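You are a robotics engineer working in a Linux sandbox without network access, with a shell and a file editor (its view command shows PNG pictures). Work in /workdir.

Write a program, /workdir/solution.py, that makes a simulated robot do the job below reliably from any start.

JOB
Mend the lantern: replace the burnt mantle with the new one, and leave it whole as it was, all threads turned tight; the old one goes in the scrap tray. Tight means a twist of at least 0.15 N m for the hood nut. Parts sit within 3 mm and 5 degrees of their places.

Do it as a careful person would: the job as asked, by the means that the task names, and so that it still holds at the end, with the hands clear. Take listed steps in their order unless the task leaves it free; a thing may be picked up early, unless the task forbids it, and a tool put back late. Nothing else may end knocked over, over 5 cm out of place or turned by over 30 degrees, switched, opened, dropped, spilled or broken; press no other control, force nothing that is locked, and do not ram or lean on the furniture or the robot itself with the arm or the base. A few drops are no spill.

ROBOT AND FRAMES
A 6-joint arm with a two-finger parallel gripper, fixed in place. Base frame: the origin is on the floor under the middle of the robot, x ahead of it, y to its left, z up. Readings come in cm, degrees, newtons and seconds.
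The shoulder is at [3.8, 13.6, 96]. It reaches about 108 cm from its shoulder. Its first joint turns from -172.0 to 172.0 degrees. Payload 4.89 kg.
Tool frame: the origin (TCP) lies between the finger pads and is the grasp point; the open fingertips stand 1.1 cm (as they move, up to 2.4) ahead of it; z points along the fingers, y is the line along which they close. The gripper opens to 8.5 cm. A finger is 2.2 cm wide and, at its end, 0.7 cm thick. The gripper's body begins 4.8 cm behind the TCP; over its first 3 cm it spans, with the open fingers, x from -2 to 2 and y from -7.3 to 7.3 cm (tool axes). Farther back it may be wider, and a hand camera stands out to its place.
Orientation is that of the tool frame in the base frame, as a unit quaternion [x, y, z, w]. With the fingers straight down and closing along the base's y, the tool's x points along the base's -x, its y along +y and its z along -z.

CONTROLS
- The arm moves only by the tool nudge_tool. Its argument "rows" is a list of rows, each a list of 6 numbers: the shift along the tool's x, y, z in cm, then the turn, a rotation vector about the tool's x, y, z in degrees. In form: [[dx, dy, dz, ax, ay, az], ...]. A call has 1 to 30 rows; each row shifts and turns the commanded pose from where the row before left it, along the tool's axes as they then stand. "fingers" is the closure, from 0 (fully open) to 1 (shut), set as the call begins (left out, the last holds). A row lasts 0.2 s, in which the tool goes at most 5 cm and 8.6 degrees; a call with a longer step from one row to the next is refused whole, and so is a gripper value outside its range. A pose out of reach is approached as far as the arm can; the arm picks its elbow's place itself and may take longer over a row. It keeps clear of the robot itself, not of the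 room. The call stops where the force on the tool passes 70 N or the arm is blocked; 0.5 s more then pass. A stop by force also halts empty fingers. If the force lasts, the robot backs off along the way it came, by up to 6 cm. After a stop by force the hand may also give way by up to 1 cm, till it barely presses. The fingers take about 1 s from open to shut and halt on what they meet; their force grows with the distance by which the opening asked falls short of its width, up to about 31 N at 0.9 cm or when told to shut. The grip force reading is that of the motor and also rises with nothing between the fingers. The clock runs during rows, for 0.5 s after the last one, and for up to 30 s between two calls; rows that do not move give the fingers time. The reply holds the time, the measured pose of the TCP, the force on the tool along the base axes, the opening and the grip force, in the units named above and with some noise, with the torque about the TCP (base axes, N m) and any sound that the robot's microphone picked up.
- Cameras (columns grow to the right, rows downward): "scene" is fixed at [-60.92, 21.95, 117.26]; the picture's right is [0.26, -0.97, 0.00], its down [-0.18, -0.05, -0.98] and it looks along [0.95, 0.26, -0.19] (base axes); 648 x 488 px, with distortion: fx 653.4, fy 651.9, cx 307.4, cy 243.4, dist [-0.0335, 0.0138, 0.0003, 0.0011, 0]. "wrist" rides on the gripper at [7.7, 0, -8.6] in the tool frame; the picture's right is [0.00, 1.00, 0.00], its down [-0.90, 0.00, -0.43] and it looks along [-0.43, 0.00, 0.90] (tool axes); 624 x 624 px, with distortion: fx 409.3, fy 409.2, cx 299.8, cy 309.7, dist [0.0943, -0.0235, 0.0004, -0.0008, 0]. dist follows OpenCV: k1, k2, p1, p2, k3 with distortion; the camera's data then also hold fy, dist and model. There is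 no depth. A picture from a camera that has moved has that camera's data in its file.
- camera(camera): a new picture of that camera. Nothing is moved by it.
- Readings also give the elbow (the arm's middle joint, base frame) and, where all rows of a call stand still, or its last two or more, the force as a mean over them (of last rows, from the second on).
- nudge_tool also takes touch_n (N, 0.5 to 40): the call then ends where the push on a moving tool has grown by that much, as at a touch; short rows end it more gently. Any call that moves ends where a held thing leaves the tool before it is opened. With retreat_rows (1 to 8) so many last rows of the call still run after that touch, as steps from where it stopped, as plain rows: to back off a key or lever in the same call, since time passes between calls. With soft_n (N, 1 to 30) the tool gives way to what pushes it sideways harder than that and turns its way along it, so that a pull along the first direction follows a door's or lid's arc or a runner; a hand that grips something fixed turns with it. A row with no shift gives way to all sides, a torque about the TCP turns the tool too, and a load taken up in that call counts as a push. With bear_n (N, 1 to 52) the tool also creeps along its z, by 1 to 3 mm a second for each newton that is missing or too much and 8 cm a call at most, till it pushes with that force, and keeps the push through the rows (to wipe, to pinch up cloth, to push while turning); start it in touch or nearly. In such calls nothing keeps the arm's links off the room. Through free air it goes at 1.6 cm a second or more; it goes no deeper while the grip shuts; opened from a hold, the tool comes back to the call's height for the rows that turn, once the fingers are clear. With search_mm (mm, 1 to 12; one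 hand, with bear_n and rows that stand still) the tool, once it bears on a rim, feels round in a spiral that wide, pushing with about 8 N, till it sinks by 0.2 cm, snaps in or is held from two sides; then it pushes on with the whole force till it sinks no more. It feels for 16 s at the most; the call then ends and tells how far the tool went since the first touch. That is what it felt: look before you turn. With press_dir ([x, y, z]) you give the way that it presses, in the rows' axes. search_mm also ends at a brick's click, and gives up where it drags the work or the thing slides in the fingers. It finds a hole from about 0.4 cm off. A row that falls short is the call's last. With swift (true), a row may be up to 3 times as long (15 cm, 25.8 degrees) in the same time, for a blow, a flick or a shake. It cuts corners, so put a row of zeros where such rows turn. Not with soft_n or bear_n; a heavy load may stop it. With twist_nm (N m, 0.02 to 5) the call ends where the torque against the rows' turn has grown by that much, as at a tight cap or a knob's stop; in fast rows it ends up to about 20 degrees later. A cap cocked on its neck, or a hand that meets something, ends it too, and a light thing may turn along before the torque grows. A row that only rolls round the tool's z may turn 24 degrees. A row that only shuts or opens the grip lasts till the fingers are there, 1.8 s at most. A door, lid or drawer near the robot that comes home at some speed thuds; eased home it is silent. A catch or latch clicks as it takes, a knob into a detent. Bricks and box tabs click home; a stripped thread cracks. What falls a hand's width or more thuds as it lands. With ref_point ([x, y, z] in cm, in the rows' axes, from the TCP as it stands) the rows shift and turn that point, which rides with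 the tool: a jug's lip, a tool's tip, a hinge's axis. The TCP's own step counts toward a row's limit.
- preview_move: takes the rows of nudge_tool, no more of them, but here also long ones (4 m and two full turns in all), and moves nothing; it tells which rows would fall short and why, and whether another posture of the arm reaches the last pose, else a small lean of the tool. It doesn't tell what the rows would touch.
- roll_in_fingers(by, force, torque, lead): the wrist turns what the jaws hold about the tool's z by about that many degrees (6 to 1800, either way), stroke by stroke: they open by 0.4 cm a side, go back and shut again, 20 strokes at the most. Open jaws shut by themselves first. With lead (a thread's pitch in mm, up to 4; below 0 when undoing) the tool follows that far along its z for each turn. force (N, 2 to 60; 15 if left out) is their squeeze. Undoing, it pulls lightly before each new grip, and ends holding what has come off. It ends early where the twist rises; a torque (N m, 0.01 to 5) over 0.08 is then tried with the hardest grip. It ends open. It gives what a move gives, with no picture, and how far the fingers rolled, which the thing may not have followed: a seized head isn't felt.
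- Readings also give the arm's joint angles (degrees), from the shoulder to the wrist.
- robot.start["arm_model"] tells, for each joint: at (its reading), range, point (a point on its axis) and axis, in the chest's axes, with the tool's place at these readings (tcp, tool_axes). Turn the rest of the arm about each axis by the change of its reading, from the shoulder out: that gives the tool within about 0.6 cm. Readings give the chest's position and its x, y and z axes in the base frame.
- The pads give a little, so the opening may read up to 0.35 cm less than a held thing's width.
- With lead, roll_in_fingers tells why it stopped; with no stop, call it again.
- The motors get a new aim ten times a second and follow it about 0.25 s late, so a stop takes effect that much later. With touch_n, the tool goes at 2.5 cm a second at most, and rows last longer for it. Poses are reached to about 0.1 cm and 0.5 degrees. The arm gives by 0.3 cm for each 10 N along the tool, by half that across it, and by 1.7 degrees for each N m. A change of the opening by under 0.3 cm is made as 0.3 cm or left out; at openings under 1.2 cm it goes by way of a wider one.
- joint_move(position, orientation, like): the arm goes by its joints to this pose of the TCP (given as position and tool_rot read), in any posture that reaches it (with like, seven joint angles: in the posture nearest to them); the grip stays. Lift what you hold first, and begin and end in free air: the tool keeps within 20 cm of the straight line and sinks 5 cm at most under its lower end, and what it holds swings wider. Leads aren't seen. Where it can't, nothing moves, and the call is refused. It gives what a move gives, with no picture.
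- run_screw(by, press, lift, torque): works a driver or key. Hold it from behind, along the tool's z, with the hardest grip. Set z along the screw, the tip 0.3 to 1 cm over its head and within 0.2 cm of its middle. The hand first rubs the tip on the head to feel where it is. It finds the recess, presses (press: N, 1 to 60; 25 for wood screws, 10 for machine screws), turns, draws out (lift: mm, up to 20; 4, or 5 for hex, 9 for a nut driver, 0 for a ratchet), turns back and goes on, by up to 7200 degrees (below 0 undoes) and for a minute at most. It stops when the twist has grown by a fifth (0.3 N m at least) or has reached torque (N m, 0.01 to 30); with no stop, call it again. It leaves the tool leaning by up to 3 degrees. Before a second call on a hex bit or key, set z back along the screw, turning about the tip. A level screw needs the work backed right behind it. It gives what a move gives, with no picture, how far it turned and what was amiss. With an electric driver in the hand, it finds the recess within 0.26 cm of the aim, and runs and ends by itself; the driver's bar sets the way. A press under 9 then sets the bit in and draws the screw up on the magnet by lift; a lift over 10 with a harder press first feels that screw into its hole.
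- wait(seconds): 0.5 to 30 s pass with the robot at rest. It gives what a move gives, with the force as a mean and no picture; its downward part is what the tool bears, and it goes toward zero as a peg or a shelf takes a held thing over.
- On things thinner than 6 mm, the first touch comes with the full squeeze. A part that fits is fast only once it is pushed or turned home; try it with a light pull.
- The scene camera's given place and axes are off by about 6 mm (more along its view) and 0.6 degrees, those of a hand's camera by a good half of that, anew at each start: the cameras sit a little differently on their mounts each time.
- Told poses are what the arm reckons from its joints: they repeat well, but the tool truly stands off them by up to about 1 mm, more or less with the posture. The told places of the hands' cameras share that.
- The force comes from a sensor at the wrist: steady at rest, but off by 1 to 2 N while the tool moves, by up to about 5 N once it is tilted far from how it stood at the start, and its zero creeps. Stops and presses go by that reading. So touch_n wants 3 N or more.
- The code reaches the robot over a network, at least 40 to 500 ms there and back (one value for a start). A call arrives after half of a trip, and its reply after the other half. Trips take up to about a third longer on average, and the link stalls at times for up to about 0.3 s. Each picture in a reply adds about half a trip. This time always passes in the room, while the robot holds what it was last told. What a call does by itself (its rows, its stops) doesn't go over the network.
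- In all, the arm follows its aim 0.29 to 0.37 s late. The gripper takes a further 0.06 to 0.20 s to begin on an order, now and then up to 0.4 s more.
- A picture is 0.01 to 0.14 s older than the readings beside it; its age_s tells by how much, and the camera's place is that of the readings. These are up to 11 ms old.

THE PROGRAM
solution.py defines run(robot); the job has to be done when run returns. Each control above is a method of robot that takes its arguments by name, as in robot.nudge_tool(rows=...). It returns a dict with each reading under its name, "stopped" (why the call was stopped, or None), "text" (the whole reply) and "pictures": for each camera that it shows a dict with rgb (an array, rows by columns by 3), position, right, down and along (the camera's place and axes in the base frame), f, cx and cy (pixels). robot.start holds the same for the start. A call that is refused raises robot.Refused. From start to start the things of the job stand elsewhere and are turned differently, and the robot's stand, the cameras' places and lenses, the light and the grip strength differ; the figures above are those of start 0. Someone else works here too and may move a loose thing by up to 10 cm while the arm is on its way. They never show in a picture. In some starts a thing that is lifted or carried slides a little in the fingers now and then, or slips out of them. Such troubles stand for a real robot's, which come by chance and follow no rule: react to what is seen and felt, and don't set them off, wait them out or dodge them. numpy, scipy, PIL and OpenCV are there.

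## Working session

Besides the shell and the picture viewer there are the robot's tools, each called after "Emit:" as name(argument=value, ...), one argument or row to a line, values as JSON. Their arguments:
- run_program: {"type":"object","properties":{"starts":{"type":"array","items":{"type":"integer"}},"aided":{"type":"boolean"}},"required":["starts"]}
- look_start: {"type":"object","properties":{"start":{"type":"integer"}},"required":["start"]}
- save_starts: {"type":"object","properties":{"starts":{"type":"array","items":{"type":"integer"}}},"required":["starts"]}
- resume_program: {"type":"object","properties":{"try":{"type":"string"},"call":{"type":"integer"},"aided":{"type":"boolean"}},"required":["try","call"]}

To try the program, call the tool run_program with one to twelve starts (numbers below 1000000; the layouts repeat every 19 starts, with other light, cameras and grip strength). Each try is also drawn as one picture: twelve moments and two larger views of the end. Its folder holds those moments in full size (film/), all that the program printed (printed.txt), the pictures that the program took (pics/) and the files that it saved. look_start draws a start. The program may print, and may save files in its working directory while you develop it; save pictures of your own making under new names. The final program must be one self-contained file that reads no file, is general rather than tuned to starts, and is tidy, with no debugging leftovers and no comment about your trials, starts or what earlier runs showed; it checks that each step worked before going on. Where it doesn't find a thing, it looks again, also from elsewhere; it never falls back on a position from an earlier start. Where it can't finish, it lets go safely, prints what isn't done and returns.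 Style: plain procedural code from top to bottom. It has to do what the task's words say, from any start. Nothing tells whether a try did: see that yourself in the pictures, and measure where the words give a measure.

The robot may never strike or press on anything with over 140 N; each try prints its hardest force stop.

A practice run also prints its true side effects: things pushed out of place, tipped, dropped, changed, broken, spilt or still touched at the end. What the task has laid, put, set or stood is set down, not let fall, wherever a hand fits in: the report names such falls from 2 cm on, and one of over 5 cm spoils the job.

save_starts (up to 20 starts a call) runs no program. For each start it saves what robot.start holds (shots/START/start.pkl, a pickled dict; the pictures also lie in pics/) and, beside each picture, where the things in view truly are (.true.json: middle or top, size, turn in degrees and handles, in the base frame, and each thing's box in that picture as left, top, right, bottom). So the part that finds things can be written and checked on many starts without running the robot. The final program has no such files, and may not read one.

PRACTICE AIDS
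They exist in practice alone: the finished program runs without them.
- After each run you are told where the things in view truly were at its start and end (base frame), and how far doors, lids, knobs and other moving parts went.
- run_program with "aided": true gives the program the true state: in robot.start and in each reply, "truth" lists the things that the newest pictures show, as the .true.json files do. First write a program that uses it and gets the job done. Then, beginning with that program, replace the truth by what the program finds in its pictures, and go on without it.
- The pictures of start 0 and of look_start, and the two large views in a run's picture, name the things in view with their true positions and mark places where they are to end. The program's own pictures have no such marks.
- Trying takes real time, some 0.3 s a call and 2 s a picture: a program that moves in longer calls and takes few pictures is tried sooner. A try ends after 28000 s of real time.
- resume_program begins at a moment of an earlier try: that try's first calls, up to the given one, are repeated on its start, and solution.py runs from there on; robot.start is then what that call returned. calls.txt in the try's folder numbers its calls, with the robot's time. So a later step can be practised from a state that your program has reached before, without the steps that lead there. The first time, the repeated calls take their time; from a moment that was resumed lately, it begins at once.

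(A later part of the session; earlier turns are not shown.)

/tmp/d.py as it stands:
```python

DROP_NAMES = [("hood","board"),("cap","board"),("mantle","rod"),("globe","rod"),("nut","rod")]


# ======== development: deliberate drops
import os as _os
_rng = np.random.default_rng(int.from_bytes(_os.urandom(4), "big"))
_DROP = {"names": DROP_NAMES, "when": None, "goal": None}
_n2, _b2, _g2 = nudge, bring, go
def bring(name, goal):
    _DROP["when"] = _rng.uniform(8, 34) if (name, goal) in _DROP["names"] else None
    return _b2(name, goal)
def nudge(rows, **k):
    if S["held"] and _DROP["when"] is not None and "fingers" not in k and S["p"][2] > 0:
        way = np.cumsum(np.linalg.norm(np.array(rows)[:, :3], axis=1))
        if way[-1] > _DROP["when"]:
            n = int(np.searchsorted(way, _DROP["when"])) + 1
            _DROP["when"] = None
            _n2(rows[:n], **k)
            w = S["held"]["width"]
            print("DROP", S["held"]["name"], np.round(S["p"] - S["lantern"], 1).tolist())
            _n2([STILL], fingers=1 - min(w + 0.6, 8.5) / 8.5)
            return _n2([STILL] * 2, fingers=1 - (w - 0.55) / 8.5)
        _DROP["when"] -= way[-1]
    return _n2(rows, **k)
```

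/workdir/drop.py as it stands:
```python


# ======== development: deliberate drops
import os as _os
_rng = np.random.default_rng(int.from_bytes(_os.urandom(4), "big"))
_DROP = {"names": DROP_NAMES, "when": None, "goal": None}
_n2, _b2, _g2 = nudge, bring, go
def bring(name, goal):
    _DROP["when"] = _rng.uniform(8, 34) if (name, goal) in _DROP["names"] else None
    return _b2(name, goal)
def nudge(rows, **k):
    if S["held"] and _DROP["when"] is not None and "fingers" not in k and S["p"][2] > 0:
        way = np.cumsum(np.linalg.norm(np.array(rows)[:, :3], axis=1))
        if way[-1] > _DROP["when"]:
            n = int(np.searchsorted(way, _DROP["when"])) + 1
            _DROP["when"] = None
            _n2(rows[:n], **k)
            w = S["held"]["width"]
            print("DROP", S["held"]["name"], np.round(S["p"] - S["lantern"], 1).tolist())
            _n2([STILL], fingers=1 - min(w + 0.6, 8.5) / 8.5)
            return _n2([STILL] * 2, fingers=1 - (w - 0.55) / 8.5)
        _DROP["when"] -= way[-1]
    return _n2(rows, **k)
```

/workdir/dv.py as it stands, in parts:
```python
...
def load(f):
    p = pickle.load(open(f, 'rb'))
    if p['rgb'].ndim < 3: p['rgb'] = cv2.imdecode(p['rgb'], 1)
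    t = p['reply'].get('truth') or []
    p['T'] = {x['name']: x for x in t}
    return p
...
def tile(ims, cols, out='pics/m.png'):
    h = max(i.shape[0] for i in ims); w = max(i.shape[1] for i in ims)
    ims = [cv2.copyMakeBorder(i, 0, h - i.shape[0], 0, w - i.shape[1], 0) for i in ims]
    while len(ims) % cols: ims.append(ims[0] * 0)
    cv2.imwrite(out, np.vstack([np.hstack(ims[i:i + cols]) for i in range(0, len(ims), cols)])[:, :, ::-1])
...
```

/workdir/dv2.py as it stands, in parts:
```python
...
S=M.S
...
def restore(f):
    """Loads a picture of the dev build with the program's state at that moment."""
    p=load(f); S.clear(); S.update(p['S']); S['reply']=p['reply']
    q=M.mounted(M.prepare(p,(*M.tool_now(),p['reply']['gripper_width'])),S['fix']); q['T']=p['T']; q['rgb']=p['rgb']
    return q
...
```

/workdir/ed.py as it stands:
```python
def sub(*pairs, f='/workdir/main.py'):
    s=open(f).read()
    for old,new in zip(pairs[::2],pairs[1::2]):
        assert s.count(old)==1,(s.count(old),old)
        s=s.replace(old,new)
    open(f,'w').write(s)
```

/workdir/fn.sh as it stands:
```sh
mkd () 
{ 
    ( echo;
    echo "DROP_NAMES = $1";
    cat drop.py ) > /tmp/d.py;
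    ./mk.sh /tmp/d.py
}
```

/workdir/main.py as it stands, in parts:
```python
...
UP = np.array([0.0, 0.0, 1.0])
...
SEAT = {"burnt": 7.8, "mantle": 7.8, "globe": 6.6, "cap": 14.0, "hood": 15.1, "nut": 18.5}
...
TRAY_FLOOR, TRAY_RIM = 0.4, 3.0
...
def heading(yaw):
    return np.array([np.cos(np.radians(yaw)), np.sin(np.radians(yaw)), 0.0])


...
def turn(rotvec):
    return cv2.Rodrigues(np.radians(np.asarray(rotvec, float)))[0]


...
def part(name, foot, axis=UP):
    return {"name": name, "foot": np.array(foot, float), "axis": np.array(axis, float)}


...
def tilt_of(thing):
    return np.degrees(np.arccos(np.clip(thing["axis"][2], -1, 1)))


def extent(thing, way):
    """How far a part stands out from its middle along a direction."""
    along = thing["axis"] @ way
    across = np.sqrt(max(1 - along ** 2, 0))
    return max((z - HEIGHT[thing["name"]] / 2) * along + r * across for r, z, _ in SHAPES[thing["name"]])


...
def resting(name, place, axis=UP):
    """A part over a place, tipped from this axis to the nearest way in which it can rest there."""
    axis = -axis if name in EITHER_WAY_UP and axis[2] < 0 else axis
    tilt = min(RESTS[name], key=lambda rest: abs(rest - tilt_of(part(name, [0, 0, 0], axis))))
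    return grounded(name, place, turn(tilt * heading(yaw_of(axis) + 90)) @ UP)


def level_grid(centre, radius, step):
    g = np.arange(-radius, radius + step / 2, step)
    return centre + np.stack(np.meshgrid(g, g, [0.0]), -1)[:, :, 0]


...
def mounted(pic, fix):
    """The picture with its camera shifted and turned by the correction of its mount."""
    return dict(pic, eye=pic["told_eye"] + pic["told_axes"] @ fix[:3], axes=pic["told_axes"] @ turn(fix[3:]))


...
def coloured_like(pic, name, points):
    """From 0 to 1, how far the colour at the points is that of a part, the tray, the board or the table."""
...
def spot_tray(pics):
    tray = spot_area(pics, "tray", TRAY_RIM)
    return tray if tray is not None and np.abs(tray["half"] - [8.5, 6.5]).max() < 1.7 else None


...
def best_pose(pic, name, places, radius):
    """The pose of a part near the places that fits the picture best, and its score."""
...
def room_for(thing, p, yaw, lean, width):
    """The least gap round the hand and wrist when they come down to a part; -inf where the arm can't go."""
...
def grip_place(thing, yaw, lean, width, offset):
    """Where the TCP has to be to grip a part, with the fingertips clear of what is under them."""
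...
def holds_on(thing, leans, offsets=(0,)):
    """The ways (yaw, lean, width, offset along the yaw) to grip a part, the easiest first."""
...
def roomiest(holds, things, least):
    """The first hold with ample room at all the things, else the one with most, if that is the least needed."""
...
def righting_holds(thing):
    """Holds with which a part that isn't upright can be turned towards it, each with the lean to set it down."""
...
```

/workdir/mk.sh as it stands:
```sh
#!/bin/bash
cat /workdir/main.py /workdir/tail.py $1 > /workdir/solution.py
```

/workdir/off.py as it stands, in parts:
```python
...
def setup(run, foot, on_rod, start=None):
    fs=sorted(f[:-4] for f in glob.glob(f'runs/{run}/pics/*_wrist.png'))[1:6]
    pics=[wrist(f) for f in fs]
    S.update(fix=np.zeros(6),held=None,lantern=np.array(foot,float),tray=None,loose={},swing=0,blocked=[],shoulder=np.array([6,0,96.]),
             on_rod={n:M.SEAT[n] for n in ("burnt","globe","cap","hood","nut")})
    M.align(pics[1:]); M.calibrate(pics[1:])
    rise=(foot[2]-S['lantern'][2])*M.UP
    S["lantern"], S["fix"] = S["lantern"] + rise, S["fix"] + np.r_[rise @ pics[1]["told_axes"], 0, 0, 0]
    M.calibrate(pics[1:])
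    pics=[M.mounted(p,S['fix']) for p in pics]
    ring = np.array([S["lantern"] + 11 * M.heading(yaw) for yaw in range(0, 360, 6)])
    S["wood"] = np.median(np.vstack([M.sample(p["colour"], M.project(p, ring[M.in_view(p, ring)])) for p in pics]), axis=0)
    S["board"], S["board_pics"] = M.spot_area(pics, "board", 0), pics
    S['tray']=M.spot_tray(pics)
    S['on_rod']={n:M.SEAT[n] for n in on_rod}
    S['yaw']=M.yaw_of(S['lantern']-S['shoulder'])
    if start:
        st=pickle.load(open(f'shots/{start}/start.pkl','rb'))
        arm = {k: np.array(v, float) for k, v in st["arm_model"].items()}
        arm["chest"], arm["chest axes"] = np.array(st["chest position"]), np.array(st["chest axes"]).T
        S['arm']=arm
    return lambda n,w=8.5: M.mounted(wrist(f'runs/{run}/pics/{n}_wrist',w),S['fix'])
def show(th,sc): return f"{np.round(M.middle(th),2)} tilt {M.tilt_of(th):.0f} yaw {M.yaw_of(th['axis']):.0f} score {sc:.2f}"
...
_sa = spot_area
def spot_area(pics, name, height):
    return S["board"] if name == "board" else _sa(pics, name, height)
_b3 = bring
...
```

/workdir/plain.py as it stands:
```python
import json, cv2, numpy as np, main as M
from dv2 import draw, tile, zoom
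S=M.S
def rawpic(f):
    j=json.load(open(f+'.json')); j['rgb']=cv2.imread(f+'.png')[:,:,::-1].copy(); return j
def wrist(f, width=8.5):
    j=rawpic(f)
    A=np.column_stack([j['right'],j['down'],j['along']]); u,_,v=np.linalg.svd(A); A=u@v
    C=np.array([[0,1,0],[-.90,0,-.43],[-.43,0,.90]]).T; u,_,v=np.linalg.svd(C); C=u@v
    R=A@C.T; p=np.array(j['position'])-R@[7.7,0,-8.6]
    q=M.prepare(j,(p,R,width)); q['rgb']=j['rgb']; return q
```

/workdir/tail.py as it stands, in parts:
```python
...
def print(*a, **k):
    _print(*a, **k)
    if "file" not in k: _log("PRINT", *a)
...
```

```bash
cd /workdir && grep -v "refit" runs/043_start300/log.txt | cut -c1-190
```

```text
 233.3 look 1 look_from_above<lookouts [44.76, 58.42, 103.54] [56.0, -0.0]
 235.3 look 2 find<bring [48.0, 63.46, 97.02] [56.0, -0.0]
 237.9 look 3 look_from_above<lookouts [28.5, 53.43, 103.48] [56.0, -0.0]
 242.9 look 4 look_from_above<lookouts [34.08, 58.5, 103.48] [56.0, -0.0]
 248.2 look 5 look_from_above<lookouts [19.29, 58.29, 103.48] [56.0, -0.0]
 252.7 look 6 look_from_above<find_on_table [27.0, 82.0, 103.54] [86.0, -0.0]
 258.9 look 7 look_from_above<look_closely [22.83, 83.41, 103.5] [-58.0, -0.0]
 258.9 hold None
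 258.9 hold [84.53, 30.0, 2.05, 0.0]
 262.8   stop None  REACH [23.46, 84.21, 102.8] [-0.4, -0.4, -0.3] 0.01 8.47
 276.9 look 8 measure<pick [29.07, 93.37, 82.22] [85.0, 30.0]
 282.1 look 9 measure<pick [29.1, 93.14, 74.74] [85.0, 30.0]
 288.1   held nut [0.06, -0.77, 1.77] [0.19, 0.97, -0.12] 1.6 ('err', [0.15, -0.12, 0.09], 'tilt', 90, 90)
 290.6   stop stopped in row 10: the held thing left the tool; the command THUD  [29.04, 93.2, 92.76] [-1.3, -1.3, 0.2] -0.05 0.0
 290.6 PRINT 291 s: starting over with the hood nut: it slipped out of the fingers.
 301.3 look 10 look_from_above<lookouts [44.76, 58.42, 103.49] [56.0, 0.0]
 303.2 look 11 find<bring [48.07, 63.41, 97.04] [56.0, 0.0]
 306.1 look 12 look_from_above<lookouts [24.35, 82.27, 103.49] [56.0, -0.0]
 311.9 look 13 look_from_above<find_on_table [26.4, 76.76, 103.46] [86.0, -0.0]
 317.8 look 14 look_from_above<look_closely [21.65, 82.9, 103.52] [-42.0, 0.0]
 317.8 hold None
 317.8 hold [83.18, 15.0, 2.51, -0.6]
 328.2 look 15 measure<pick [26.66, 81.82, 82.18] [83.0, 15.0]
 333.5 look 16 measure<pick [26.85, 81.66, 74.72] [83.0, 15.0]
 337.5   held nut [0.27, 0.18, 1.53] [-0.94, -0.22, 0.25] 2.4 ('err', [0.08, -0.12, 0.09], 'tilt', 90, 90)
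 340.7 place [-12.0, 6.0, 0.0] -63.56
 355.5   stop stopped in row 14: the force on the tool changed by as much    [35.73, 70.18, 76.25] [1.2, -0.2, 0.3] -0.02 2.4
 358.9 look 17 measure<set_down [35.75, 70.24, 84.4] [-64.0, 15.0]
 358.9 hold None
 358.9 hold [104.42, 0.0, 2.25, 0.0]
 371.6 look 18 measure<pick [36.19, 69.37, 82.17] [104.0, 0.0]
 376.4 look 19 measure<pick [36.21, 69.26, 76.0] [104.0, 0.0]
 379.2   held nut [-0.79, -0.02, 1.34] [1.0, 0.02, -0.0] 2.2 ('err', [0.11, -0.04, 0.09], 'tilt', 90, 90)
 382.3 place [-12.0, 6.0, 0.0] 56.44
 394.3   stop stopped in row 15: the force on the tool changed by as much    [36.06, 69.46, 76.02] [0.1, 0.1, 0.0] 0.02 2.2
 397.5 look 20 measure<set_down [36.13, 69.4, 84.2] [56.0, 0.0]
 397.5 hold [57.7, 33.0, 2.25, -0.95]
 405.4 look 21 measure<pick [35.31, 68.08, 82.31] [58.0, 33.0]
 410.0 look 22 measure<pick [35.19, 67.9, 76.39] [58.0, 33.0]
 416.1   held nut [-1.17, -0.0, 2.62] [0.84, -0.0, -0.54] 2.2 ('err', [0.09, -0.11, 0.09], 'tilt', 90, 90)
 419.1 place [-12.0, 6.0, 0.0] 161.44
 433.6   stop stopped in row 14: the force on the tool changed by as much    [34.58, 69.97, 76.0] [0.9, -0.3, 1.4] 0.05 2.2
 436.9 look 23 measure<set_down [34.58, 69.97, 83.66] [161.0, -57.0]
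 436.9 hold [56.44, 0.0, 2.25, 0.0]
 447.5 look 24 measure<pick [36.18, 69.41, 82.26] [56.0, -0.0]
 452.4 look 25 measure<pick [36.19, 69.42, 76.07] [56.0, -0.0]
 455.5   held nut [-0.01, 0.0, 2.58] [0.0, -0.0, -1.0] 2.35 ('err', [0.11, -0.07, 0.0], 'tilt', 0, 0)
 458.5 place [-12.0, 6.0, 0.0] 56.44
 469.4   stop stopped in row 15: the force on the tool changed by as much    [36.05, 69.47, 76.09] [0.1, -0.8, 0.1] 0.02 2.35
 472.7 look 26 measure<set_down [36.13, 69.4, 83.85] [56.0, -0.0]
 472.7 PRINT 473 s: the hood nut is on the board.
 472.7 === done ('nut', 'board')
 472.7 hold [56.44, 0.0, 4.0, 0.0]
 478.2 look 27 measure<pick [48.1, 63.46, 97.06] [56.0, 0.0]
 482.5 look 28 measure<pick [48.15, 63.51, 92.9] [56.0, 0.0]
 489.5   held hood [-0.01, 0.02, 4.33] [-0.0, -0.01, -1.0] 4.08 ('err', [0.13, -0.06, 0.0], 'tilt', 0, 0)
 492.7 place [-16.0, -6.0, 0.0] 56.44
 500.6   stop stopped in row 17: the force on the tool changed by as much    [32.12, 57.49, 80.28] [-0.5, 0.0, -0.5] 0.01 4.05
 500.6 PRINT 501 s: starting over with the hood: it doesn't come to rest where it should.
 503.4 place [-30.0, -6.0, 0.0] 56.31
 511.2   stop stopped in row 17: the force on the tool changed by as much    [18.07, 57.45, 79.96] [0.1, -0.8, -0.4] 0.02 3.95
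 511.2 PRINT 511 s: starting over with the hood: it doesn't come to rest where it should.
 514.0 place [-24.0, 6.0, 0.0] 56.31
 525.6   stop stopped in row 15: the force on the tool changed by as much    [24.16, 69.37, 77.81] [0.2, 0.0, 0.5] 0.03 3.95
 529.0 look 29 measure<set_down [24.07, 69.49, 86.52] [56.0, 0.0]
 529.0 PRINT 529 s: the hood is on the board.
 529.0 === done ('hood', 'board')
 529.0 PRINT Stopped: test over. Not done: the hood to the board, the heat cap to the board, the globe to the board, the burnt mantle to the tray, the new mantle to the rod, the globe to the
```

```bash
cd /workdir && awk 'length>120' main.py; . ./fn.sh; mkd '[("nut","board"),("burnt","tray"),("cap","rod"),("nut","rod")]'
```

```text
(no output)
```

Emit:
run_program(
  starts=[130,131,132,133,134,135,136,137],
  aided=true,
)

```text
start 130: the program ran to its end; ended at 1045 s after 463 calls; force stops 0; side effects: ln old mantle was dropped, not set down; picture: runs/044_start130/film.png
truly, at the start (base frame, cm): new mantle middle [19.6, 67.7, 75.8], turned -175.0 degrees; glass globe middle [43.0, 63.5, 84.1], turned 0.0 degrees; lantern hood middle [43.0, 63.5, 90.3], turned 0.0 degrees; hood nut middle [43.0, 63.5, 92.8], turned 0.0 degrees; burnt mantle middle [43.0, 63.5, 83.6], turned 0.0 degrees; scrap top [65.0, 58.5, 73.9], turned 0.0 degrees
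truly, at the end (base frame, cm): new mantle middle [43.1, 63.6, 83.6], turned -176.0 degrees; glass globe middle [43.1, 63.5, 84.1], turned -1.0 degrees; lantern hood middle [43.1, 63.6, 90.3], turned -1.0 degrees; hood nut middle [43.1, 63.6, 92.8], turned -10.0 degrees; burnt mantle middle [66.5, 60.4, 75.3], turned -77.0 degrees; scrap top [65.1, 58.5, 73.9], turned 0.0 degrees; lantern base middle [43.1, 63.6, 83.3], turned -1.0 degrees; mending board middle [43.0, 63.5, 72.7], turned 0.0 degrees; scrap tray middle [65.1, 58.5, 75.0], turned 0.0 degrees
DROP nut [-12.0, -6.0, 12.1]
251 s: starting over with the hood nut: it slipped out of the fingers.
328 s: the hood nut is on the board.
369 s: the hood is on the board.
408 s: the heat cap is on the board.
453 s: the globe is on the board.
DROP burnt [14.9, -9.0, 29.1]
487 s: starting over with the burnt mantle: it slipped out of the fingers.
583 s: the new mantle is on the rod.
643 s: the globe is on the rod.
DROP cap [3.0, -9.0, 24.4]
671 s: starting over with the heat cap: it slipped out of the fingers.
758 s: the heat cap is on the rod.
800 s: the hood is on the rod.
DROP nut [-12.0, -6.0, 14.0]
827 s: starting over with the hood nut: it slipped out of the fingers.
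The nut is tight with 0.34 N m, -0.01 cm from its first height.
1043 s: the hood nut is on the rod.
The lantern is mended.

start 131: the program ran to its end; ended at 865 s after 477 calls; force stops 0; side effects: none; picture: runs/044_start131/film.png
truly, at the start (base frame, cm): new mantle middle [15.1, 65.4, 75.8], turned -147.0 degrees; glass globe middle [43.0, 73.5, 84.1], turned 0.0 degrees; lantern hood middle [43.0, 73.5, 90.3], turned 0.0 degrees; hood nut middle [43.0, 73.5, 92.8], turned 0.0 degrees; burnt mantle middle [43.0, 73.5, 83.6], turned 0.0 degrees; scrap top [65.0, 68.5, 73.9], turned 0.0 degrees
truly, at the end (base frame, cm): new mantle middle [42.9, 73.4, 83.6], turned -148.0 degrees; glass globe middle [43.0, 73.5, 84.1], turned 6.0 degrees; lantern hood middle [42.9, 73.4, 90.3], turned -6.0 degrees; hood nut middle [43.0, 73.5, 92.8], turned 136.0 degrees; burnt mantle middle [65.0, 68.3, 76.2], turned -8.0 degrees; scrap top [65.0, 68.5, 73.9], turned 0.0 degrees; lantern base middle [43.0, 73.5, 83.3], turned 0.0 degrees; mending board middle [43.0, 73.5, 72.7], turned 0.0 degrees; scrap tray middle [65.0, 68.5, 75.0], turned 0.0 degrees
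DROP nut [-10.0, -10.0, 15.9]
196 s: starting over with the hood nut: it slipped out of the fingers.
257 s: the hood nut is on the board.
288 s: the hood is on the board.
319 s: the heat cap is on the board.
358 s: the globe is on the board.
DROP burnt [-0.3, -0.6, 21.3]
383 s: starting over with the burnt mantle: it slipped out of the fingers.
439 s: the burnt mantle is in the tray.
488 s: the new mantle is on the rod.
543 s: the globe is on the rod.
DROP cap [2.1, -11.9, 14.9]
561 s: starting over with the heat cap: it slipped out of the fingers.
639 s: the heat cap is on the rod.
677 s: the hood is on the rod.
DROP nut [-9.9, -10.0, 17.8]
695 s: starting over with the hood nut: it slipped out of the fingers.
The nut is tight with 0.30 N m, -0.01 cm from its first height.
864 s: the hood nut is on the rod.
The lantern is mended.

start 132: the program ran to its end; ended at 454 s after 222 calls; force stops 0; side effects: ln old mantle was dropped, not set down; picture: runs/044_start132/film.png
truly, at the start (base frame, cm): new mantle middle [7.8, 71.4, 75.8], turned -87.0 degrees; glass globe middle [28.0, 68.5, 84.1], turned 0.0 degrees; heat cap middle [28.0, 68.5, 88.6], turned 0.0 degrees; lantern hood middle [28.0, 68.5, 90.3], turned 0.0 degrees; hood nut middle [28.0, 68.5, 92.8], turned 0.0 degrees; burnt mantle middle [28.0, 68.5, 83.6], turned 0.0 degrees; scrap top [50.0, 63.5, 73.9], turned 0.0 degrees
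truly, at the end (base frame, cm): new mantle middle [7.8, 71.4, 75.8], turned -87.0 degrees; glass globe middle [-8.1, 62.6, 77.5], turned 0.0 degrees; heat cap middle [38.0, 78.5, 74.6], turned 18.0 degrees; lantern hood middle [17.9, 78.5, 75.2], turned 0.0 degrees; hood nut middle [15.9, 62.5, 74.3], turned 138.0 degrees; burnt mantle middle [38.4, 62.1, 74.9], turned -41.0 degrees; scrap top [50.0, 63.5, 73.9], turned 0.0 degrees; lantern base middle [28.0, 68.5, 83.3], turned 0.0 degrees; scrap tray middle [50.0, 63.5, 75.0], turned 0.0 degrees; mending board middle [28.0, 68.5, 72.7], turned 0.0 degrees
DROP nut [-12.0, -6.0, 8.7]
212 s: starting over with the hood nut: it slipped out of the fingers.
279 s: the hood nut is on the board.
311 s: the hood is on the board.
347 s: the heat cap is on the board.
385 s: the globe is on the board.
DROP burnt [6.2, -3.9, 26.4]
418 s: starting over with the burnt mantle: it slipped out of the fingers.
Stopped: the burnt mantle can't be reached. Not done: the burnt mantle to the tray, the new mantle to the rod, the globe to the rod, the heat cap to the rod, the hood to the rod, the hood nut to the rod.

start 133: the program ran to its end; ended at 452 s after 229 calls; force stops 0; side effects: ln old mantle was dropped, not set down; picture: runs/044_start133/film.png
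truly, at the start (base frame, cm): new mantle middle [34.4, 69.2, 75.8], turned -99.0 degrees; glass globe middle [48.0, 68.5, 84.1], turned 0.0 degrees; lantern hood middle [48.0, 68.5, 90.3], turned 0.0 degrees; hood nut middle [48.0, 68.5, 92.8], turned 0.0 degrees; burnt mantle middle [48.0, 68.5, 83.6], turned 0.0 degrees; scrap top [70.0, 63.5, 73.9], turned 0.0 degrees
truly, at the end (base frame, cm): new mantle middle [34.4, 69.2, 75.8], turned -99.0 degrees; glass globe middle [50.0, 56.5, 77.5], turned 0.0 degrees; heat cap middle [16.1, 60.5, 74.6], turned -1.0 degrees; lantern hood middle [22.1, 74.5, 75.2], turned 0.0 degrees; hood nut middle [40.0, 58.6, 74.3], turned 125.0 degrees; burnt mantle middle [60.0, 66.2, 74.9], turned -21.0 degrees; scrap top [70.0, 63.5, 73.9], turned 0.0 degrees; lantern base middle [48.0, 68.5, 83.3], turned 0.0 degrees; mending board middle [48.0, 68.5, 72.7], turned 0.0 degrees; scrap tray middle [70.0, 63.5, 75.0], turned 0.0 degrees
DROP nut [-8.0, -10.0, 4.4]
215 s: starting over with the hood nut: it slipped out of the fingers.
281 s: the hood nut is on the board.
316 s: the hood is on the board.
350 s: the heat cap is on the board.
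388 s: the globe is on the board.
DROP burnt [8.8, -5.3, 27.2]
416 s: starting over with the burnt mantle: it slipped out of the fingers.
Stopped: the burnt mantle can't be reached. Not done: the burnt mantle to the tray, the new mantle to the rod, the globe to the rod, the heat cap to the rod, the hood to the rod, the hood nut to the rod.

start 134: the program ran to its end; ended at 903 s after 488 calls; force stops 0; side effects: none; picture: runs/044_start134/film.png
truly, at the start (base frame, cm): new mantle middle [16.2, 77.5, 75.8], turned -122.0 degrees; glass globe middle [28.0, 73.5, 84.1], turned 0.0 degrees; heat cap middle [28.0, 73.5, 88.6], turned 0.0 degrees; lantern hood middle [28.0, 73.5, 90.3], turned 0.0 degrees; hood nut middle [28.0, 73.5, 92.8], turned 0.0 degrees; burnt mantle middle [28.0, 73.5, 83.6], turned 0.0 degrees; scrap top [50.0, 68.5, 73.9], turned 0.0 degrees
truly, at the end (base frame, cm): new mantle middle [28.0, 73.5, 83.6], turned -122.0 degrees; glass globe middle [27.9, 73.6, 84.1], turned 0.0 degrees; heat cap middle [28.0, 73.5, 88.6], turned 4.0 degrees; lantern hood middle [27.9, 73.5, 90.3], turned -1.0 degrees; hood nut middle [28.0, 73.5, 92.8], turned -108.0 degrees; burnt mantle middle [50.0, 68.3, 75.3], turned -24.0 degrees; scrap top [50.0, 68.5, 73.9], turned 0.0 degrees; lantern base middle [28.0, 73.5, 83.3], turned 0.0 degrees; mending board middle [28.0, 73.5, 72.7], turned 0.0 degrees; scrap tray middle [50.0, 68.5, 75.0], turned 0.0 degrees
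DROP nut [-24.0, -2.0, 15.9]
200 s: starting over with the hood nut: it slipped out of the fingers.
269 s: the hood nut is on the board.
301 s: the hood is on the board.
335 s: the heat cap is on the board.
374 s: the globe is on the board.
DROP burnt [9.5, -5.7, 27.2]
401 s: starting over with the burnt mantle: it slipped out of the fingers.
471 s: the burnt mantle is in the tray.
522 s: the new mantle is on the rod.
573 s: the globe is on the rod.
DROP cap [1.4, -8.0, 24.4]
596 s: starting over with the heat cap: it slipped out of the fingers.
673 s: the heat cap is on the rod.
712 s: the hood is on the rod.
DROP nut [-17.2, -1.4, 23.5]
733 s: starting over with the hood nut: it slipped out of the fingers.
The nut is tight with 0.29 N m, -0.00 cm from its first height.
902 s: the hood nut is on the rod.
The lantern is mended.

start 135: the program ran to its end; ended at 1091 s after 554 calls; force stops 0; side effects: none; picture: runs/044_start135/film.png
truly, at the start (base frame, cm): new mantle middle [17.3, 79.6, 75.8], turned 156.0 degrees; glass globe middle [38.0, 73.5, 84.1], turned 0.0 degrees; heat cap middle [38.0, 73.5, 88.6], turned 0.0 degrees; lantern hood middle [38.0, 73.5, 90.3], turned 0.0 degrees; hood nut middle [38.0, 73.5, 92.8], turned 0.0 degrees; burnt mantle middle [38.0, 73.5, 83.6], turned 0.0 degrees; scrap top [60.0, 68.5, 73.9], turned 0.0 degrees
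truly, at the end (base frame, cm): new mantle middle [37.9, 73.3, 83.6], turned 153.0 degrees; glass globe middle [38.0, 73.3, 84.1], turned -3.0 degrees; heat cap middle [38.0, 73.4, 88.6], turned -4.0 degrees; lantern hood middle [38.0, 73.4, 90.3], turned -3.0 degrees; hood nut middle [37.9, 73.3, 92.8], turned 164.0 degrees; burnt mantle middle [60.0, 68.3, 75.3], turned 24.0 degrees; scrap top [60.0, 68.5, 73.9], turned 0.0 degrees; lantern base middle [37.9, 73.3, 83.3], turned -3.0 degrees; mending board middle [38.0, 73.5, 72.7], turned 0.0 degrees; scrap tray middle [60.0, 68.5, 75.0], turned 0.0 degrees
DROP nut [-12.0, -6.0, 23.5]
206 s: starting over with the hood nut: it slipped out of the fingers.
269 s: the hood nut is on the board.
305 s: the hood is on the board.
338 s: the heat cap is on the board.
381 s: the globe is on the board.
DROP burnt [2.9, -2.3, 25.5]
411 s: starting over with the burnt mantle: it slipped out of the fingers.
485 s: the burnt mantle is in the tray.
534 s: the new mantle is on the rod.
585 s: the globe is on the rod.
DROP cap [-2.0, -12.1, 20.6]
608 s: starting over with the heat cap: it slipped out of the fingers.
688 s: the heat cap is on the rod.
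727 s: the hood is on the rod.
DROP nut [-3.0, -1.4, 23.5]
752 s: starting over with the hood nut: it slipped out of the fingers.
819 s: starting over with the hood nut: it isn't where it was.
The nut is tight with 0.30 N m, -0.02 cm from its first height.
1090 s: the hood nut is on the rod.
The lantern is mended.

start 136: the program ran to its end; ended at 965 s after 509 calls; force stops 0; side effects: none; picture: runs/044_start136/film.png
truly, at the start (base frame, cm): new mantle middle [22.7, 68.8, 75.8], turned -89.0 degrees; glass globe middle [43.0, 78.5, 84.1], turned 0.0 degrees; heat cap middle [43.0, 78.5, 88.6], turned 0.0 degrees; lantern hood middle [43.0, 78.5, 90.3], turned 0.0 degrees; hood nut middle [43.0, 78.5, 92.8], turned 0.0 degrees; burnt mantle middle [43.0, 78.5, 83.6], turned 0.0 degrees; scrap top [65.0, 73.5, 73.9], turned 0.0 degrees
truly, at the end (base frame, cm): new mantle middle [43.0, 78.3, 83.6], turned -89.0 degrees; glass globe middle [42.9, 78.3, 84.1], turned 1.0 degrees; heat cap middle [42.9, 78.4, 88.6], turned 0.0 degrees; lantern hood middle [43.0, 78.4, 90.3], turned -4.0 degrees; hood nut middle [43.0, 78.4, 92.8], turned 107.0 degrees; burnt mantle middle [65.0, 73.2, 76.2], turned -6.0 degrees; scrap top [65.0, 73.5, 73.9], turned 0.0 degrees; lantern base middle [43.0, 78.4, 83.3], turned -1.0 degrees; mending board middle [43.0, 78.5, 72.7], turned 0.0 degrees; scrap tray middle [65.0, 73.5, 75.0], turned 0.0 degrees
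DROP nut [-8.0, -10.0, 17.8]
200 s: starting over with the hood nut: it slipped out of the fingers.
263 s: the hood nut is on the board.
296 s: the hood is on the board.
331 s: the heat cap is on the board.
369 s: the globe is on the board.
DROP burnt [-0.3, -0.6, 23.7]
396 s: starting over with the burnt mantle: it slipped out of the fingers.
451 s: the burnt mantle is in the tray.
496 s: the new mantle is on the rod.
545 s: the globe is on the rod.
DROP cap [-16.0, 2.1, 24.3]
567 s: starting over with the heat cap: it slipped out of the fingers.
624 s: starting over with the heat cap: it slipped out of the fingers.
700 s: the heat cap is on the rod.
716 s: starting over with the hood: it slipped out of the fingers.
785 s: the hood is on the rod.
DROP nut [-8.0, -9.9, 15.9]
802 s: starting over with the hood nut: it slipped out of the fingers.
The nut is tight with 0.29 N m, +0.03 cm from its first height.
964 s: the hood nut is on the rod.
The lantern is mended.

start 137: the program ran to its end; ended at 982 s after 510 calls; force stops 0; side effects: none; picture: runs/044_start137/film.png
truly, at the start (base frame, cm): new mantle middle [27.4, 72.8, 75.8], turned 44.0 degrees; glass globe middle [48.0, 73.5, 84.1], turned 0.0 degrees; heat cap middle [48.0, 73.5, 88.6], turned 0.0 degrees; lantern hood middle [48.0, 73.5, 90.3], turned 0.0 degrees; hood nut middle [48.0, 73.5, 92.8], turned 0.0 degrees; burnt mantle middle [48.0, 73.5, 83.6], turned 0.0 degrees; scrap top [70.0, 68.5, 73.9], turned 0.0 degrees
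truly, at the end (base frame, cm): new mantle middle [48.0, 73.6, 83.6], turned 44.0 degrees; glass globe middle [47.9, 73.6, 84.1], turned 0.0 degrees; heat cap middle [47.9, 73.5, 88.6], turned -22.0 degrees; lantern hood middle [47.9, 73.6, 90.3], turned -1.0 degrees; hood nut middle [47.9, 73.6, 92.8], turned 120.0 degrees; burnt mantle middle [69.6, 68.1, 75.3], turned 0.0 degrees; scrap top [70.0, 68.5, 73.9], turned 0.0 degrees; lantern base middle [47.9, 73.6, 83.3], turned -1.0 degrees; mending board middle [48.0, 73.5, 72.7], turned 0.0 degrees; scrap tray middle [70.0, 68.5, 75.0], turned 0.0 degrees
DROP nut [-10.0, -10.0, 11.1]
212 s: starting over with the hood nut: it slipped out of the fingers.
279 s: the hood nut is on the board.
311 s: the hood is on the board.
348 s: the heat cap is on the board.
385 s: the globe is on the board.
DROP burnt [5.4, -4.1, 26.4]
413 s: starting over with the burnt mantle: it slipped out of the fingers.
547 s: the burnt mantle is in the tray.
598 s: the new mantle is on the rod.
647 s: the globe is on the rod.
DROP cap [-14.0, 8.1, 16.8]
666 s: starting over with the heat cap: it slipped out of the fingers.
748 s: the heat cap is on the rod.
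788 s: the hood is on the rod.
DROP nut [-10.1, -10.1, 14.0]
807 s: starting over with the hood nut: it slipped out of the fingers.
The nut is tight with 0.28 N m, -0.01 cm from its first height.
980 s: the hood nut is on the rod.
The lantern is mended.
```

```bash
cd /workdir && cat > t39.py <<'EOF'
from dv2 import *
from off import show
ims=[]
for run in ('044_start132','044_start133'):
    fs=sorted(glob.glob(f'runs/{run}/*.pkl'))
    for f in fs[-2:]:
        p=restore(f); t=p['T']['burnt mantle']
        th,sc=M.best_pose(p,'burnt',[np.array(t['centre'])],1.5); ims.append(p['rgb'])
    print(show(th,sc),t,S['tray'],p['T'].get('scrap tray'))
    S['loose']['burnt']=th
    out=[(round(M.room_for(th,M.grip_place(th,*h),*h[:3]),2),np.round(h,1).tolist()) for h in M.holds_on(th,M.ANY_LEAN,(0,-0.6,0.6,-1.2,1.2))]
    print(*sorted(out,reverse=True)[:6],sep='\n')
tile(ims,2)
EOF
OMP_NUM_THREADS=1 python3 t39.py; grep -v refit runs/044_start137/log.txt | awk '$1>412 && $1<548' | cut -c1-150
```

```text
[38.28 62.04 75.03] tilt 90 yaw 50 score 0.94 {'name': 'burnt mantle', 'centre': [38.4, 62.1, 74.9], 'size': [3.0, 2.9, 4.7], 'yaw': -41.0, 'tilt': 90, 'foot_top_z': [72.9, 77.0]} {'centre': array([48.93, 63.44]), 'axes': array([[ 1.,  0.],
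       [-0.,  1.]]), 'half': array([8.75, 6.25])} {'name': 'scrap tray', 'centre': [50.0, 63.5, 75.0], 'size': [16.0, 12.0, 3.0], 'yaw': 0.0, 'tilt': 0, 'foot_top_z': [73.5, 76.5]}
(np.float64(-0.5), [49.8, 30.0, 2.9, -1.2])
(np.float64(-0.5), [49.8, 15.0, 2.9, -1.2])
(np.float64(-0.55), [139.8, -15.0, 4.7, 1.2])
(np.float64(-0.6), [49.8, 0.0, 2.9, -1.2])
(np.float64(-0.66), [49.8, 30.0, 2.9, -0.6])
(np.float64(-0.71), [139.8, 0.0, 4.7, 1.2])
[59.97 66.17 74.97] tilt 90 yaw 69 score 0.89 {'name': 'burnt mantle', 'centre': [60.0, 66.2, 74.9], 'size': [3.0, 2.9, 4.7], 'yaw': -21.0, 'tilt': 90, 'foot_top_z': [73.1, 76.8]} {'centre': array([68.99, 63.48]), 'axes': array([[ 1.,  0.],
       [-0.,  1.]]), 'half': array([8.75, 6.25])} {'name': 'scrap tray', 'centre': [70.0, 63.5, 75.0], 'size': [16.0, 12.0, 3.0], 'yaw': 0.0, 'tilt': 0, 'foot_top_z': [73.5, 76.5]}
(np.float64(0.12), [159.1, 0.0, 4.7, 1.2])
(np.float64(0.02), [159.1, -15.0, 4.7, 1.2])
(np.float64(-0.13), [159.1, 15.0, 4.7, 1.2])
(np.float64(-0.13), [-20.9, -15.0, 4.7, -1.2])
(np.float64(-0.39), [-20.9, 0.0, 4.7, -1.2])
(np.float64(-0.42), [159.1, 0.0, 4.7, 0.6])
 413.4 PRINT 413 s: starting over with the burnt mantle: it slipped out of the fingers.
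 420.7 look 30 look_from_above<lookouts [44.86, 68.36, 103.37] [59.0, -0.0]
 423.2 look 31 find<bring [47.86, 73.62, 96.85] [59.0, -0.0]
 426.4 look 32 look_from_above<lookouts [50.27, 64.2, 103.42] [59.0, -0.0]
 432.4 look 33 look_from_above<find_on_table [59.04, 65.83, 103.32] [89.0, -0.0]
 443.8 look 34 look_closely<find_on_table [59.21, 71.77, 81.33] [59.0, 20.0]
 443.8 hold None
 443.8 hold None
 443.8 hold [168.59, -15.0, 2.9, 0.6]
 450.7   stop None  REACH [58.7, 71.69, 96.8] [-1.0, 0.4, 0.6] 0.0 8.51
 462.2 look 35 measure<pick [58.48, 71.81, 82.28] [169.0, -15.0]
 466.9 look 36 measure<pick [58.47, 71.83, 76.3] [169.0, -15.0]
 473.2   held burnt [2.78, -0.0, 2.03] [-0.97, -0.0, -0.26] 3.0 ('err', [-0.06, 0.11, 0.14], 'tilt', 90, 90)
 476.2 place [-38.0, -10.0, 0.0] -91.02
 495.1   stop stopped in row 14: the force on the tool changed by as much    [9.94, 62.65, 76.27] [-2.4, -1.1, 1.1] -0.1 3.0
 498.4 look 37 measure<set_down [9.88, 62.71, 84.8] [-91.0, -15.0]
 498.4 hold [89.69, 15.0, 2.9, 0.0]
 510.6 look 38 measure<pick [9.88, 63.33, 82.2] [90.0, 15.0]
 515.3 look 39 measure<pick [9.88, 63.18, 76.23] [90.0, 15.0]
 518.7   held burnt [-2.23, 0.02, 1.85] [0.97, -0.01, -0.26] 2.96 ('err', [-0.02, -0.03, 0.14], 'tilt', 90, 90)
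 526.5 look 40 look_from_above<put_in_tray [66.23, 59.67, 103.69] [90.0, 0.0]
 539.0   stop stopped in row 16: the force on the tool changed by as much    [69.63, 67.81, 76.66] [-1.6, -1.5, 1.5] -0.07 2.96
 542.4 look 41 measure<set_down [69.6, 68.02, 85.16] [90.0, 15.0]
 546.7 look 42 look_from_above<seen_in_tray [65.19, 61.82, 103.61] [59.0, 0.0]
 546.7 PRINT 547 s: the burnt mantle is in the tray.
 546.7 === done ('burnt', 'tray')
 546.7 hold [58.98, 33.0, 2.9, 0.0]
```

View /workdir/pics/m.png

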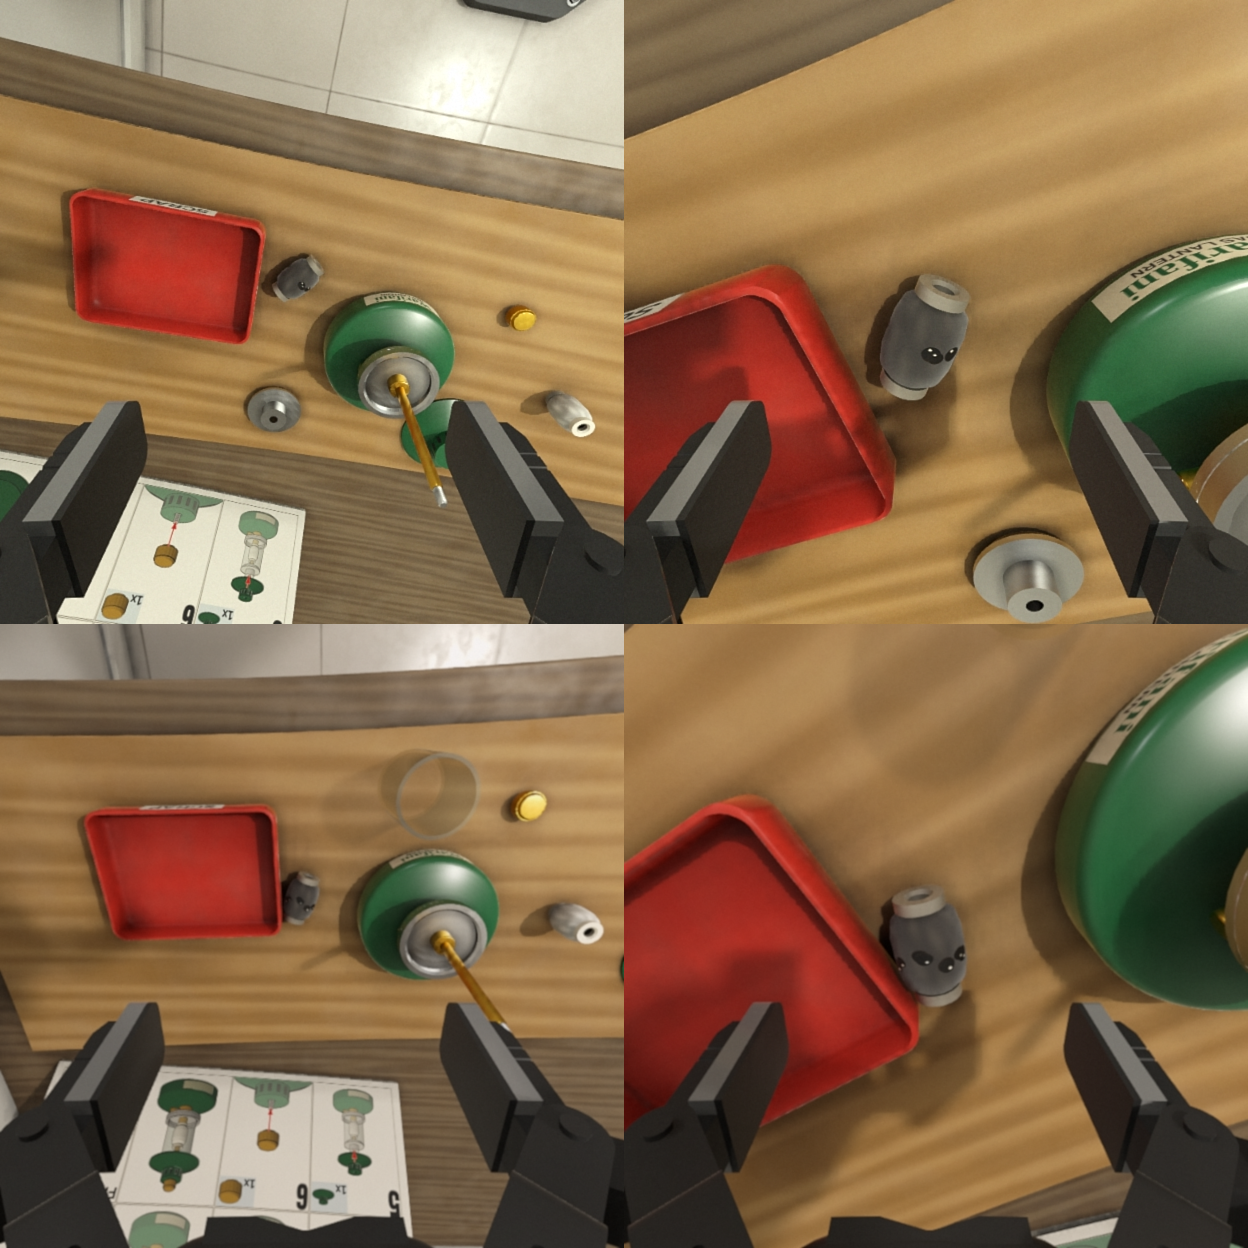

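```bash
cd /workdir && python3 - <<'EOF'
from ed import sub
sub('''def spot_area(pics, name, height):
    """The level rectangle round the largest patch with the colour of the board or the tray; or None."""
    cells = level_grid(S["lantern"] + height * UP, 60, 0.5)
    mask = np.max([coloured_like(pic, name, cells) for pic in pics], axis=0).astype(np.uint8)
''','''def spot_area(pics, name, heights=(0,)):
    """The rectangle round the largest patch that has the board's or tray's colour at all these heights; or None."""
    cells = level_grid(S["lantern"], 60, 0.5)
    masks = [[coloured_like(pic, name, cells + height * UP) for height in heights] for pic in pics]
    mask = np.min(masks, axis=1).max(0).astype(np.uint8)
''','''    tray = spot_area(pics, "tray", TRAY_RIM)
    return tray if tray is not None and np.abs(tray["half"] - [8.5, 6.5]).max() < 1.7 else None
''','''    tray = spot_area(pics, "tray", (0, TRAY_RIM))
    return tray if tray is not None and np.abs(tray["half"] - [8, 6]).max() < 1.5 else None
''','''spot_area(S["board_pics"] + [pic], "board", 0)''','''spot_area(S["board_pics"] + [pic], "board")''',
'''spot_area(pics, "board", 0), pics''','''spot_area(pics, "board"), pics''')
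EOF
sed -i 's/M.spot_area(pics, "board", 0)/M.spot_area(pics, "board")/; s/def spot_area(pics, name, height):/def spot_area(pics, name, *height):/; s/else _sa(pics, name, height)/else _sa(pics, name, *height)/' off.py
cat > t40.py <<'EOF'
from dv2 import *
def rep(t,T):
    if t is None: return 'None'
    c=t['centre']-T['centre'][:2]; return f"[{c[0]-t['half'][0]+8:5.1f} {c[0]+t['half'][0]-8:5.1f} {c[1]-t['half'][1]+6:5.1f} {c[1]+t['half'][1]-6:5.1f}]"
for run in sorted(glob.glob('runs/038*')+glob.glob('runs/044*')):
    fs=sorted(glob.glob(run+'/*.pkl')); by=[pickle.load(open(f,'rb'))['by'] for f in fs]
    ps=[restore(f) for f in fs[:5]]; restore(fs[7]); ps=[M.mounted(p,S['fix']) for p in ps]
    T=[p['T']['scrap tray'] for p in ps if 'scrap tray' in p['T']][0]
    out=[rep(S['tray'],T),'->',rep(M.spot_tray(ps),T)]
    for f,b in zip(fs,by):
        if b.endswith('put_in_tray') or b.endswith('seen_in_tray'):
            p=restore(f); out.append(rep(M.spot_tray([p]),p['T']['scrap tray']))
    print(run[5:],*out)
EOF
OMP_NUM_THREADS=1 python3 t40.py
```

```text
038_start206 [ -1.7   0.3  -0.2   0.3] -> [  0.3   0.3  -0.2   0.3] [ -0.2   0.3   0.3  -0.2] [ -0.2   0.3   0.3  -0.2]
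038_start5005 [ -1.8  -0.3  -0.4   0.1] -> [  0.2  -0.3   0.1   0.1] [ -0.3   0.2   0.1   0.1] [ -0.3  -0.3   0.1   0.1]
038_start5012 [ -1.7  -0.2  -0.7  -0.2] -> [  0.3  -0.2  -0.2  -0.2] [  0.3   0.3  -0.1  -0.1] [ -0.2   0.3  -0.1  -0.1]
038_start5014 [ -1.7  -0.2  -0.3   0.2] -> [  0.3  -0.2  -0.3   0.2] [ -0.2  -0.2   0.3  -0.2] [ -0.2  -0.2   0.3  -0.2]
038_start5016 [ -1.8  -0.3  -0.2   0.3] -> [  0.2  -0.3   0.3   0.3] [ -0.3   0.2   0.4  -0.1] [ -0.3   0.2   0.4  -0.1]
038_start5024 [ -1.7  -0.2  -0.3   0.2] -> [  0.3  -0.2  -0.3  -0.3] [  0.2   0.2   0.2  -0.3] [ -0.3   0.2   0.2  -0.3]
038_start5055 [ -1.8  -0.3   0.2   0.7] -> [  0.2  -0.3   0.2   0.7] [ -0.3  -0.3   0.2  -0.3] [ -0.3  -0.3   0.2   0.2]
038_start5059 [ -1.2  -0.2  -0.2   0.3] -> [  0.3  -0.2   0.3   0.3] [ -0.1  -0.1   0.3  -0.2] [ -0.1  -0.1   0.3   0.3]
038_start5062 [ -1.8  -0.3  -0.3   0.2] -> [  0.2  -0.3  -0.3  -0.3] [  0.2   0.2   0.2  -0.3] [  0.2   0.2   0.2  -0.3]
038_start5069 [ -1.7  -0.2  -0.3   0.2] -> [  0.3  -0.2   0.2   0.2] [ -0.2   0.3   0.2  -0.3] [ -0.2   0.3   0.2  -0.3]
044_start130 [ -1.7  -0.2  -0.7  -0.2] -> [  0.3  -0.2  -0.2  -0.2]
044_start131 [ -1.7  -0.2  -0.3   0.2] -> [  0.3  -0.2  -0.3  -0.3] [ -0.2   0.3   0.2  -0.3] [ -0.2   0.3   0.2  -0.3]
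044_start132 [ -1.8  -0.3  -0.3   0.2] -> [  0.2  -0.3   0.2   0.2]
044_start133 [ -1.8  -0.3  -0.3   0.2] -> [  0.2  -0.3  -0.3  -0.3]
044_start134 [ -1.8  -0.3  -0.2   0.3] -> [  0.2  -0.3   0.3   0.3] [ -0.3   0.2   0.3  -0.2] [ -0.3   0.2   0.3  -0.2]
044_start135 [ -1.8  -0.3  -0.7   0.3] -> [  0.2  -0.3  -0.2  -0.2] [  0.2   0.2  -0.2  -0.2] [  0.2   0.2   0.3  -0.2]
044_start136 [ -1.8  -0.3  -0.3   0.2] -> [  0.2  -0.3   0.2   0.2] [ -0.3   0.2   0.2  -0.3] [ -0.3  -0.3   0.2  -0.3]
044_start137 [ -1.3  -0.3   0.3   0.3] -> [  0.2  -0.3   0.3   0.3] [ -0.3  -0.3   0.3  -0.2] [ -0.3  -0.3   0.3   0.3]
```

```bash
cd /workdir && cat > t41.py <<'EOF'
import sys
from dv2 import *
rng=np.random.default_rng(1)
def feasible(th):
    S['loose'][th['name']]=th
    holds=M.righting_holds(th) if M.tilt_of(th)>4 else {}
    if M.roomiest(holds,[th],0.5) is not None: return 2
    return int(M.roomiest(M.holds_on(th,M.ANY_LEAN,(0,-0.6,0.6)),[th],-0.3) is not None)
for name,tilt,rod in eval(sys.argv[1]):
    res={'tank':[],'tray':[]}
    for k in range(24):
        restore(sorted(glob.glob(f'runs/044_start{rng.choice([130,131,134,135,136,137])}/*.pkl'))[7])
        S['on_rod']={n:M.SEAT[n] for n in rod}; S['loose']={}; S['swing']=0
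        S['tray']=dict(centre=S['lantern'][:2]+[22,-5],axes=np.eye(2),half=np.array([8.,6.]))
        axis=M.turn(tilt*M.heading(rng.uniform(0,360)))@M.UP; th=M.part(name,[0,0,0],axis)
        gap=rng.uniform(0,0.6)
        if k%2:
            w=M.heading(rng.uniform(0,360)); pl=S['lantern']+w*(6.36+M.extent(th,-w)+gap); key='tank'
        else:
            w=M.heading(180); pl=S['lantern']+[14,-5+rng.uniform(-6,6),0]+w*(M.extent(th,-w)+gap); key='tray'
        res[key].append(feasible(M.resting(name,pl,axis)))
    print(name,tilt,rod,{k:''.join(map(str,v)) for k,v in res.items()},flush=True)
EOF
export OMP_NUM_THREADS=1; python3 t41.py '[("burnt",90,[]),("mantle",0,[]),("globe",90,["mantle"]),("globe",0,["mantle"]),("hood",0,["mantle","globe","cap"])]' > /tmp/a & python3 t41.py '[("nut",90,["mantle","globe","cap","hood"]),("nut",0,["mantle","globe","cap","hood"]),("cap",0,["mantle","globe"]),("cap",131,["mantle","globe"])]' > /tmp/b; wait; cat /tmp/a /tmp/b
```

```text
burnt 90 [] {'tank': '121012101110', 'tray': '111111111211'}
mantle 0 [] {'tank': '111111111111', 'tray': '111111111111'}
globe 90 ['mantle'] {'tank': '122220111111', 'tray': '101111121111'}
globe 0 ['mantle'] {'tank': '111111111111', 'tray': '111111111111'}
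hood 0 ['mantle', 'globe', 'cap'] {'tank': '011111011111', 'tray': '111111111111'}
nut 90 ['mantle', 'globe', 'cap', 'hood'] {'tank': '111012001110', 'tray': '111111111111'}
nut 0 ['mantle', 'globe', 'cap', 'hood'] {'tank': '111111111111', 'tray': '111111111111'}
cap 0 ['mantle', 'globe'] {'tank': '111111111111', 'tray': '111111111111'}
cap 131 ['mantle', 'globe'] {'tank': '001020011000', 'tray': '100001000101'}
```

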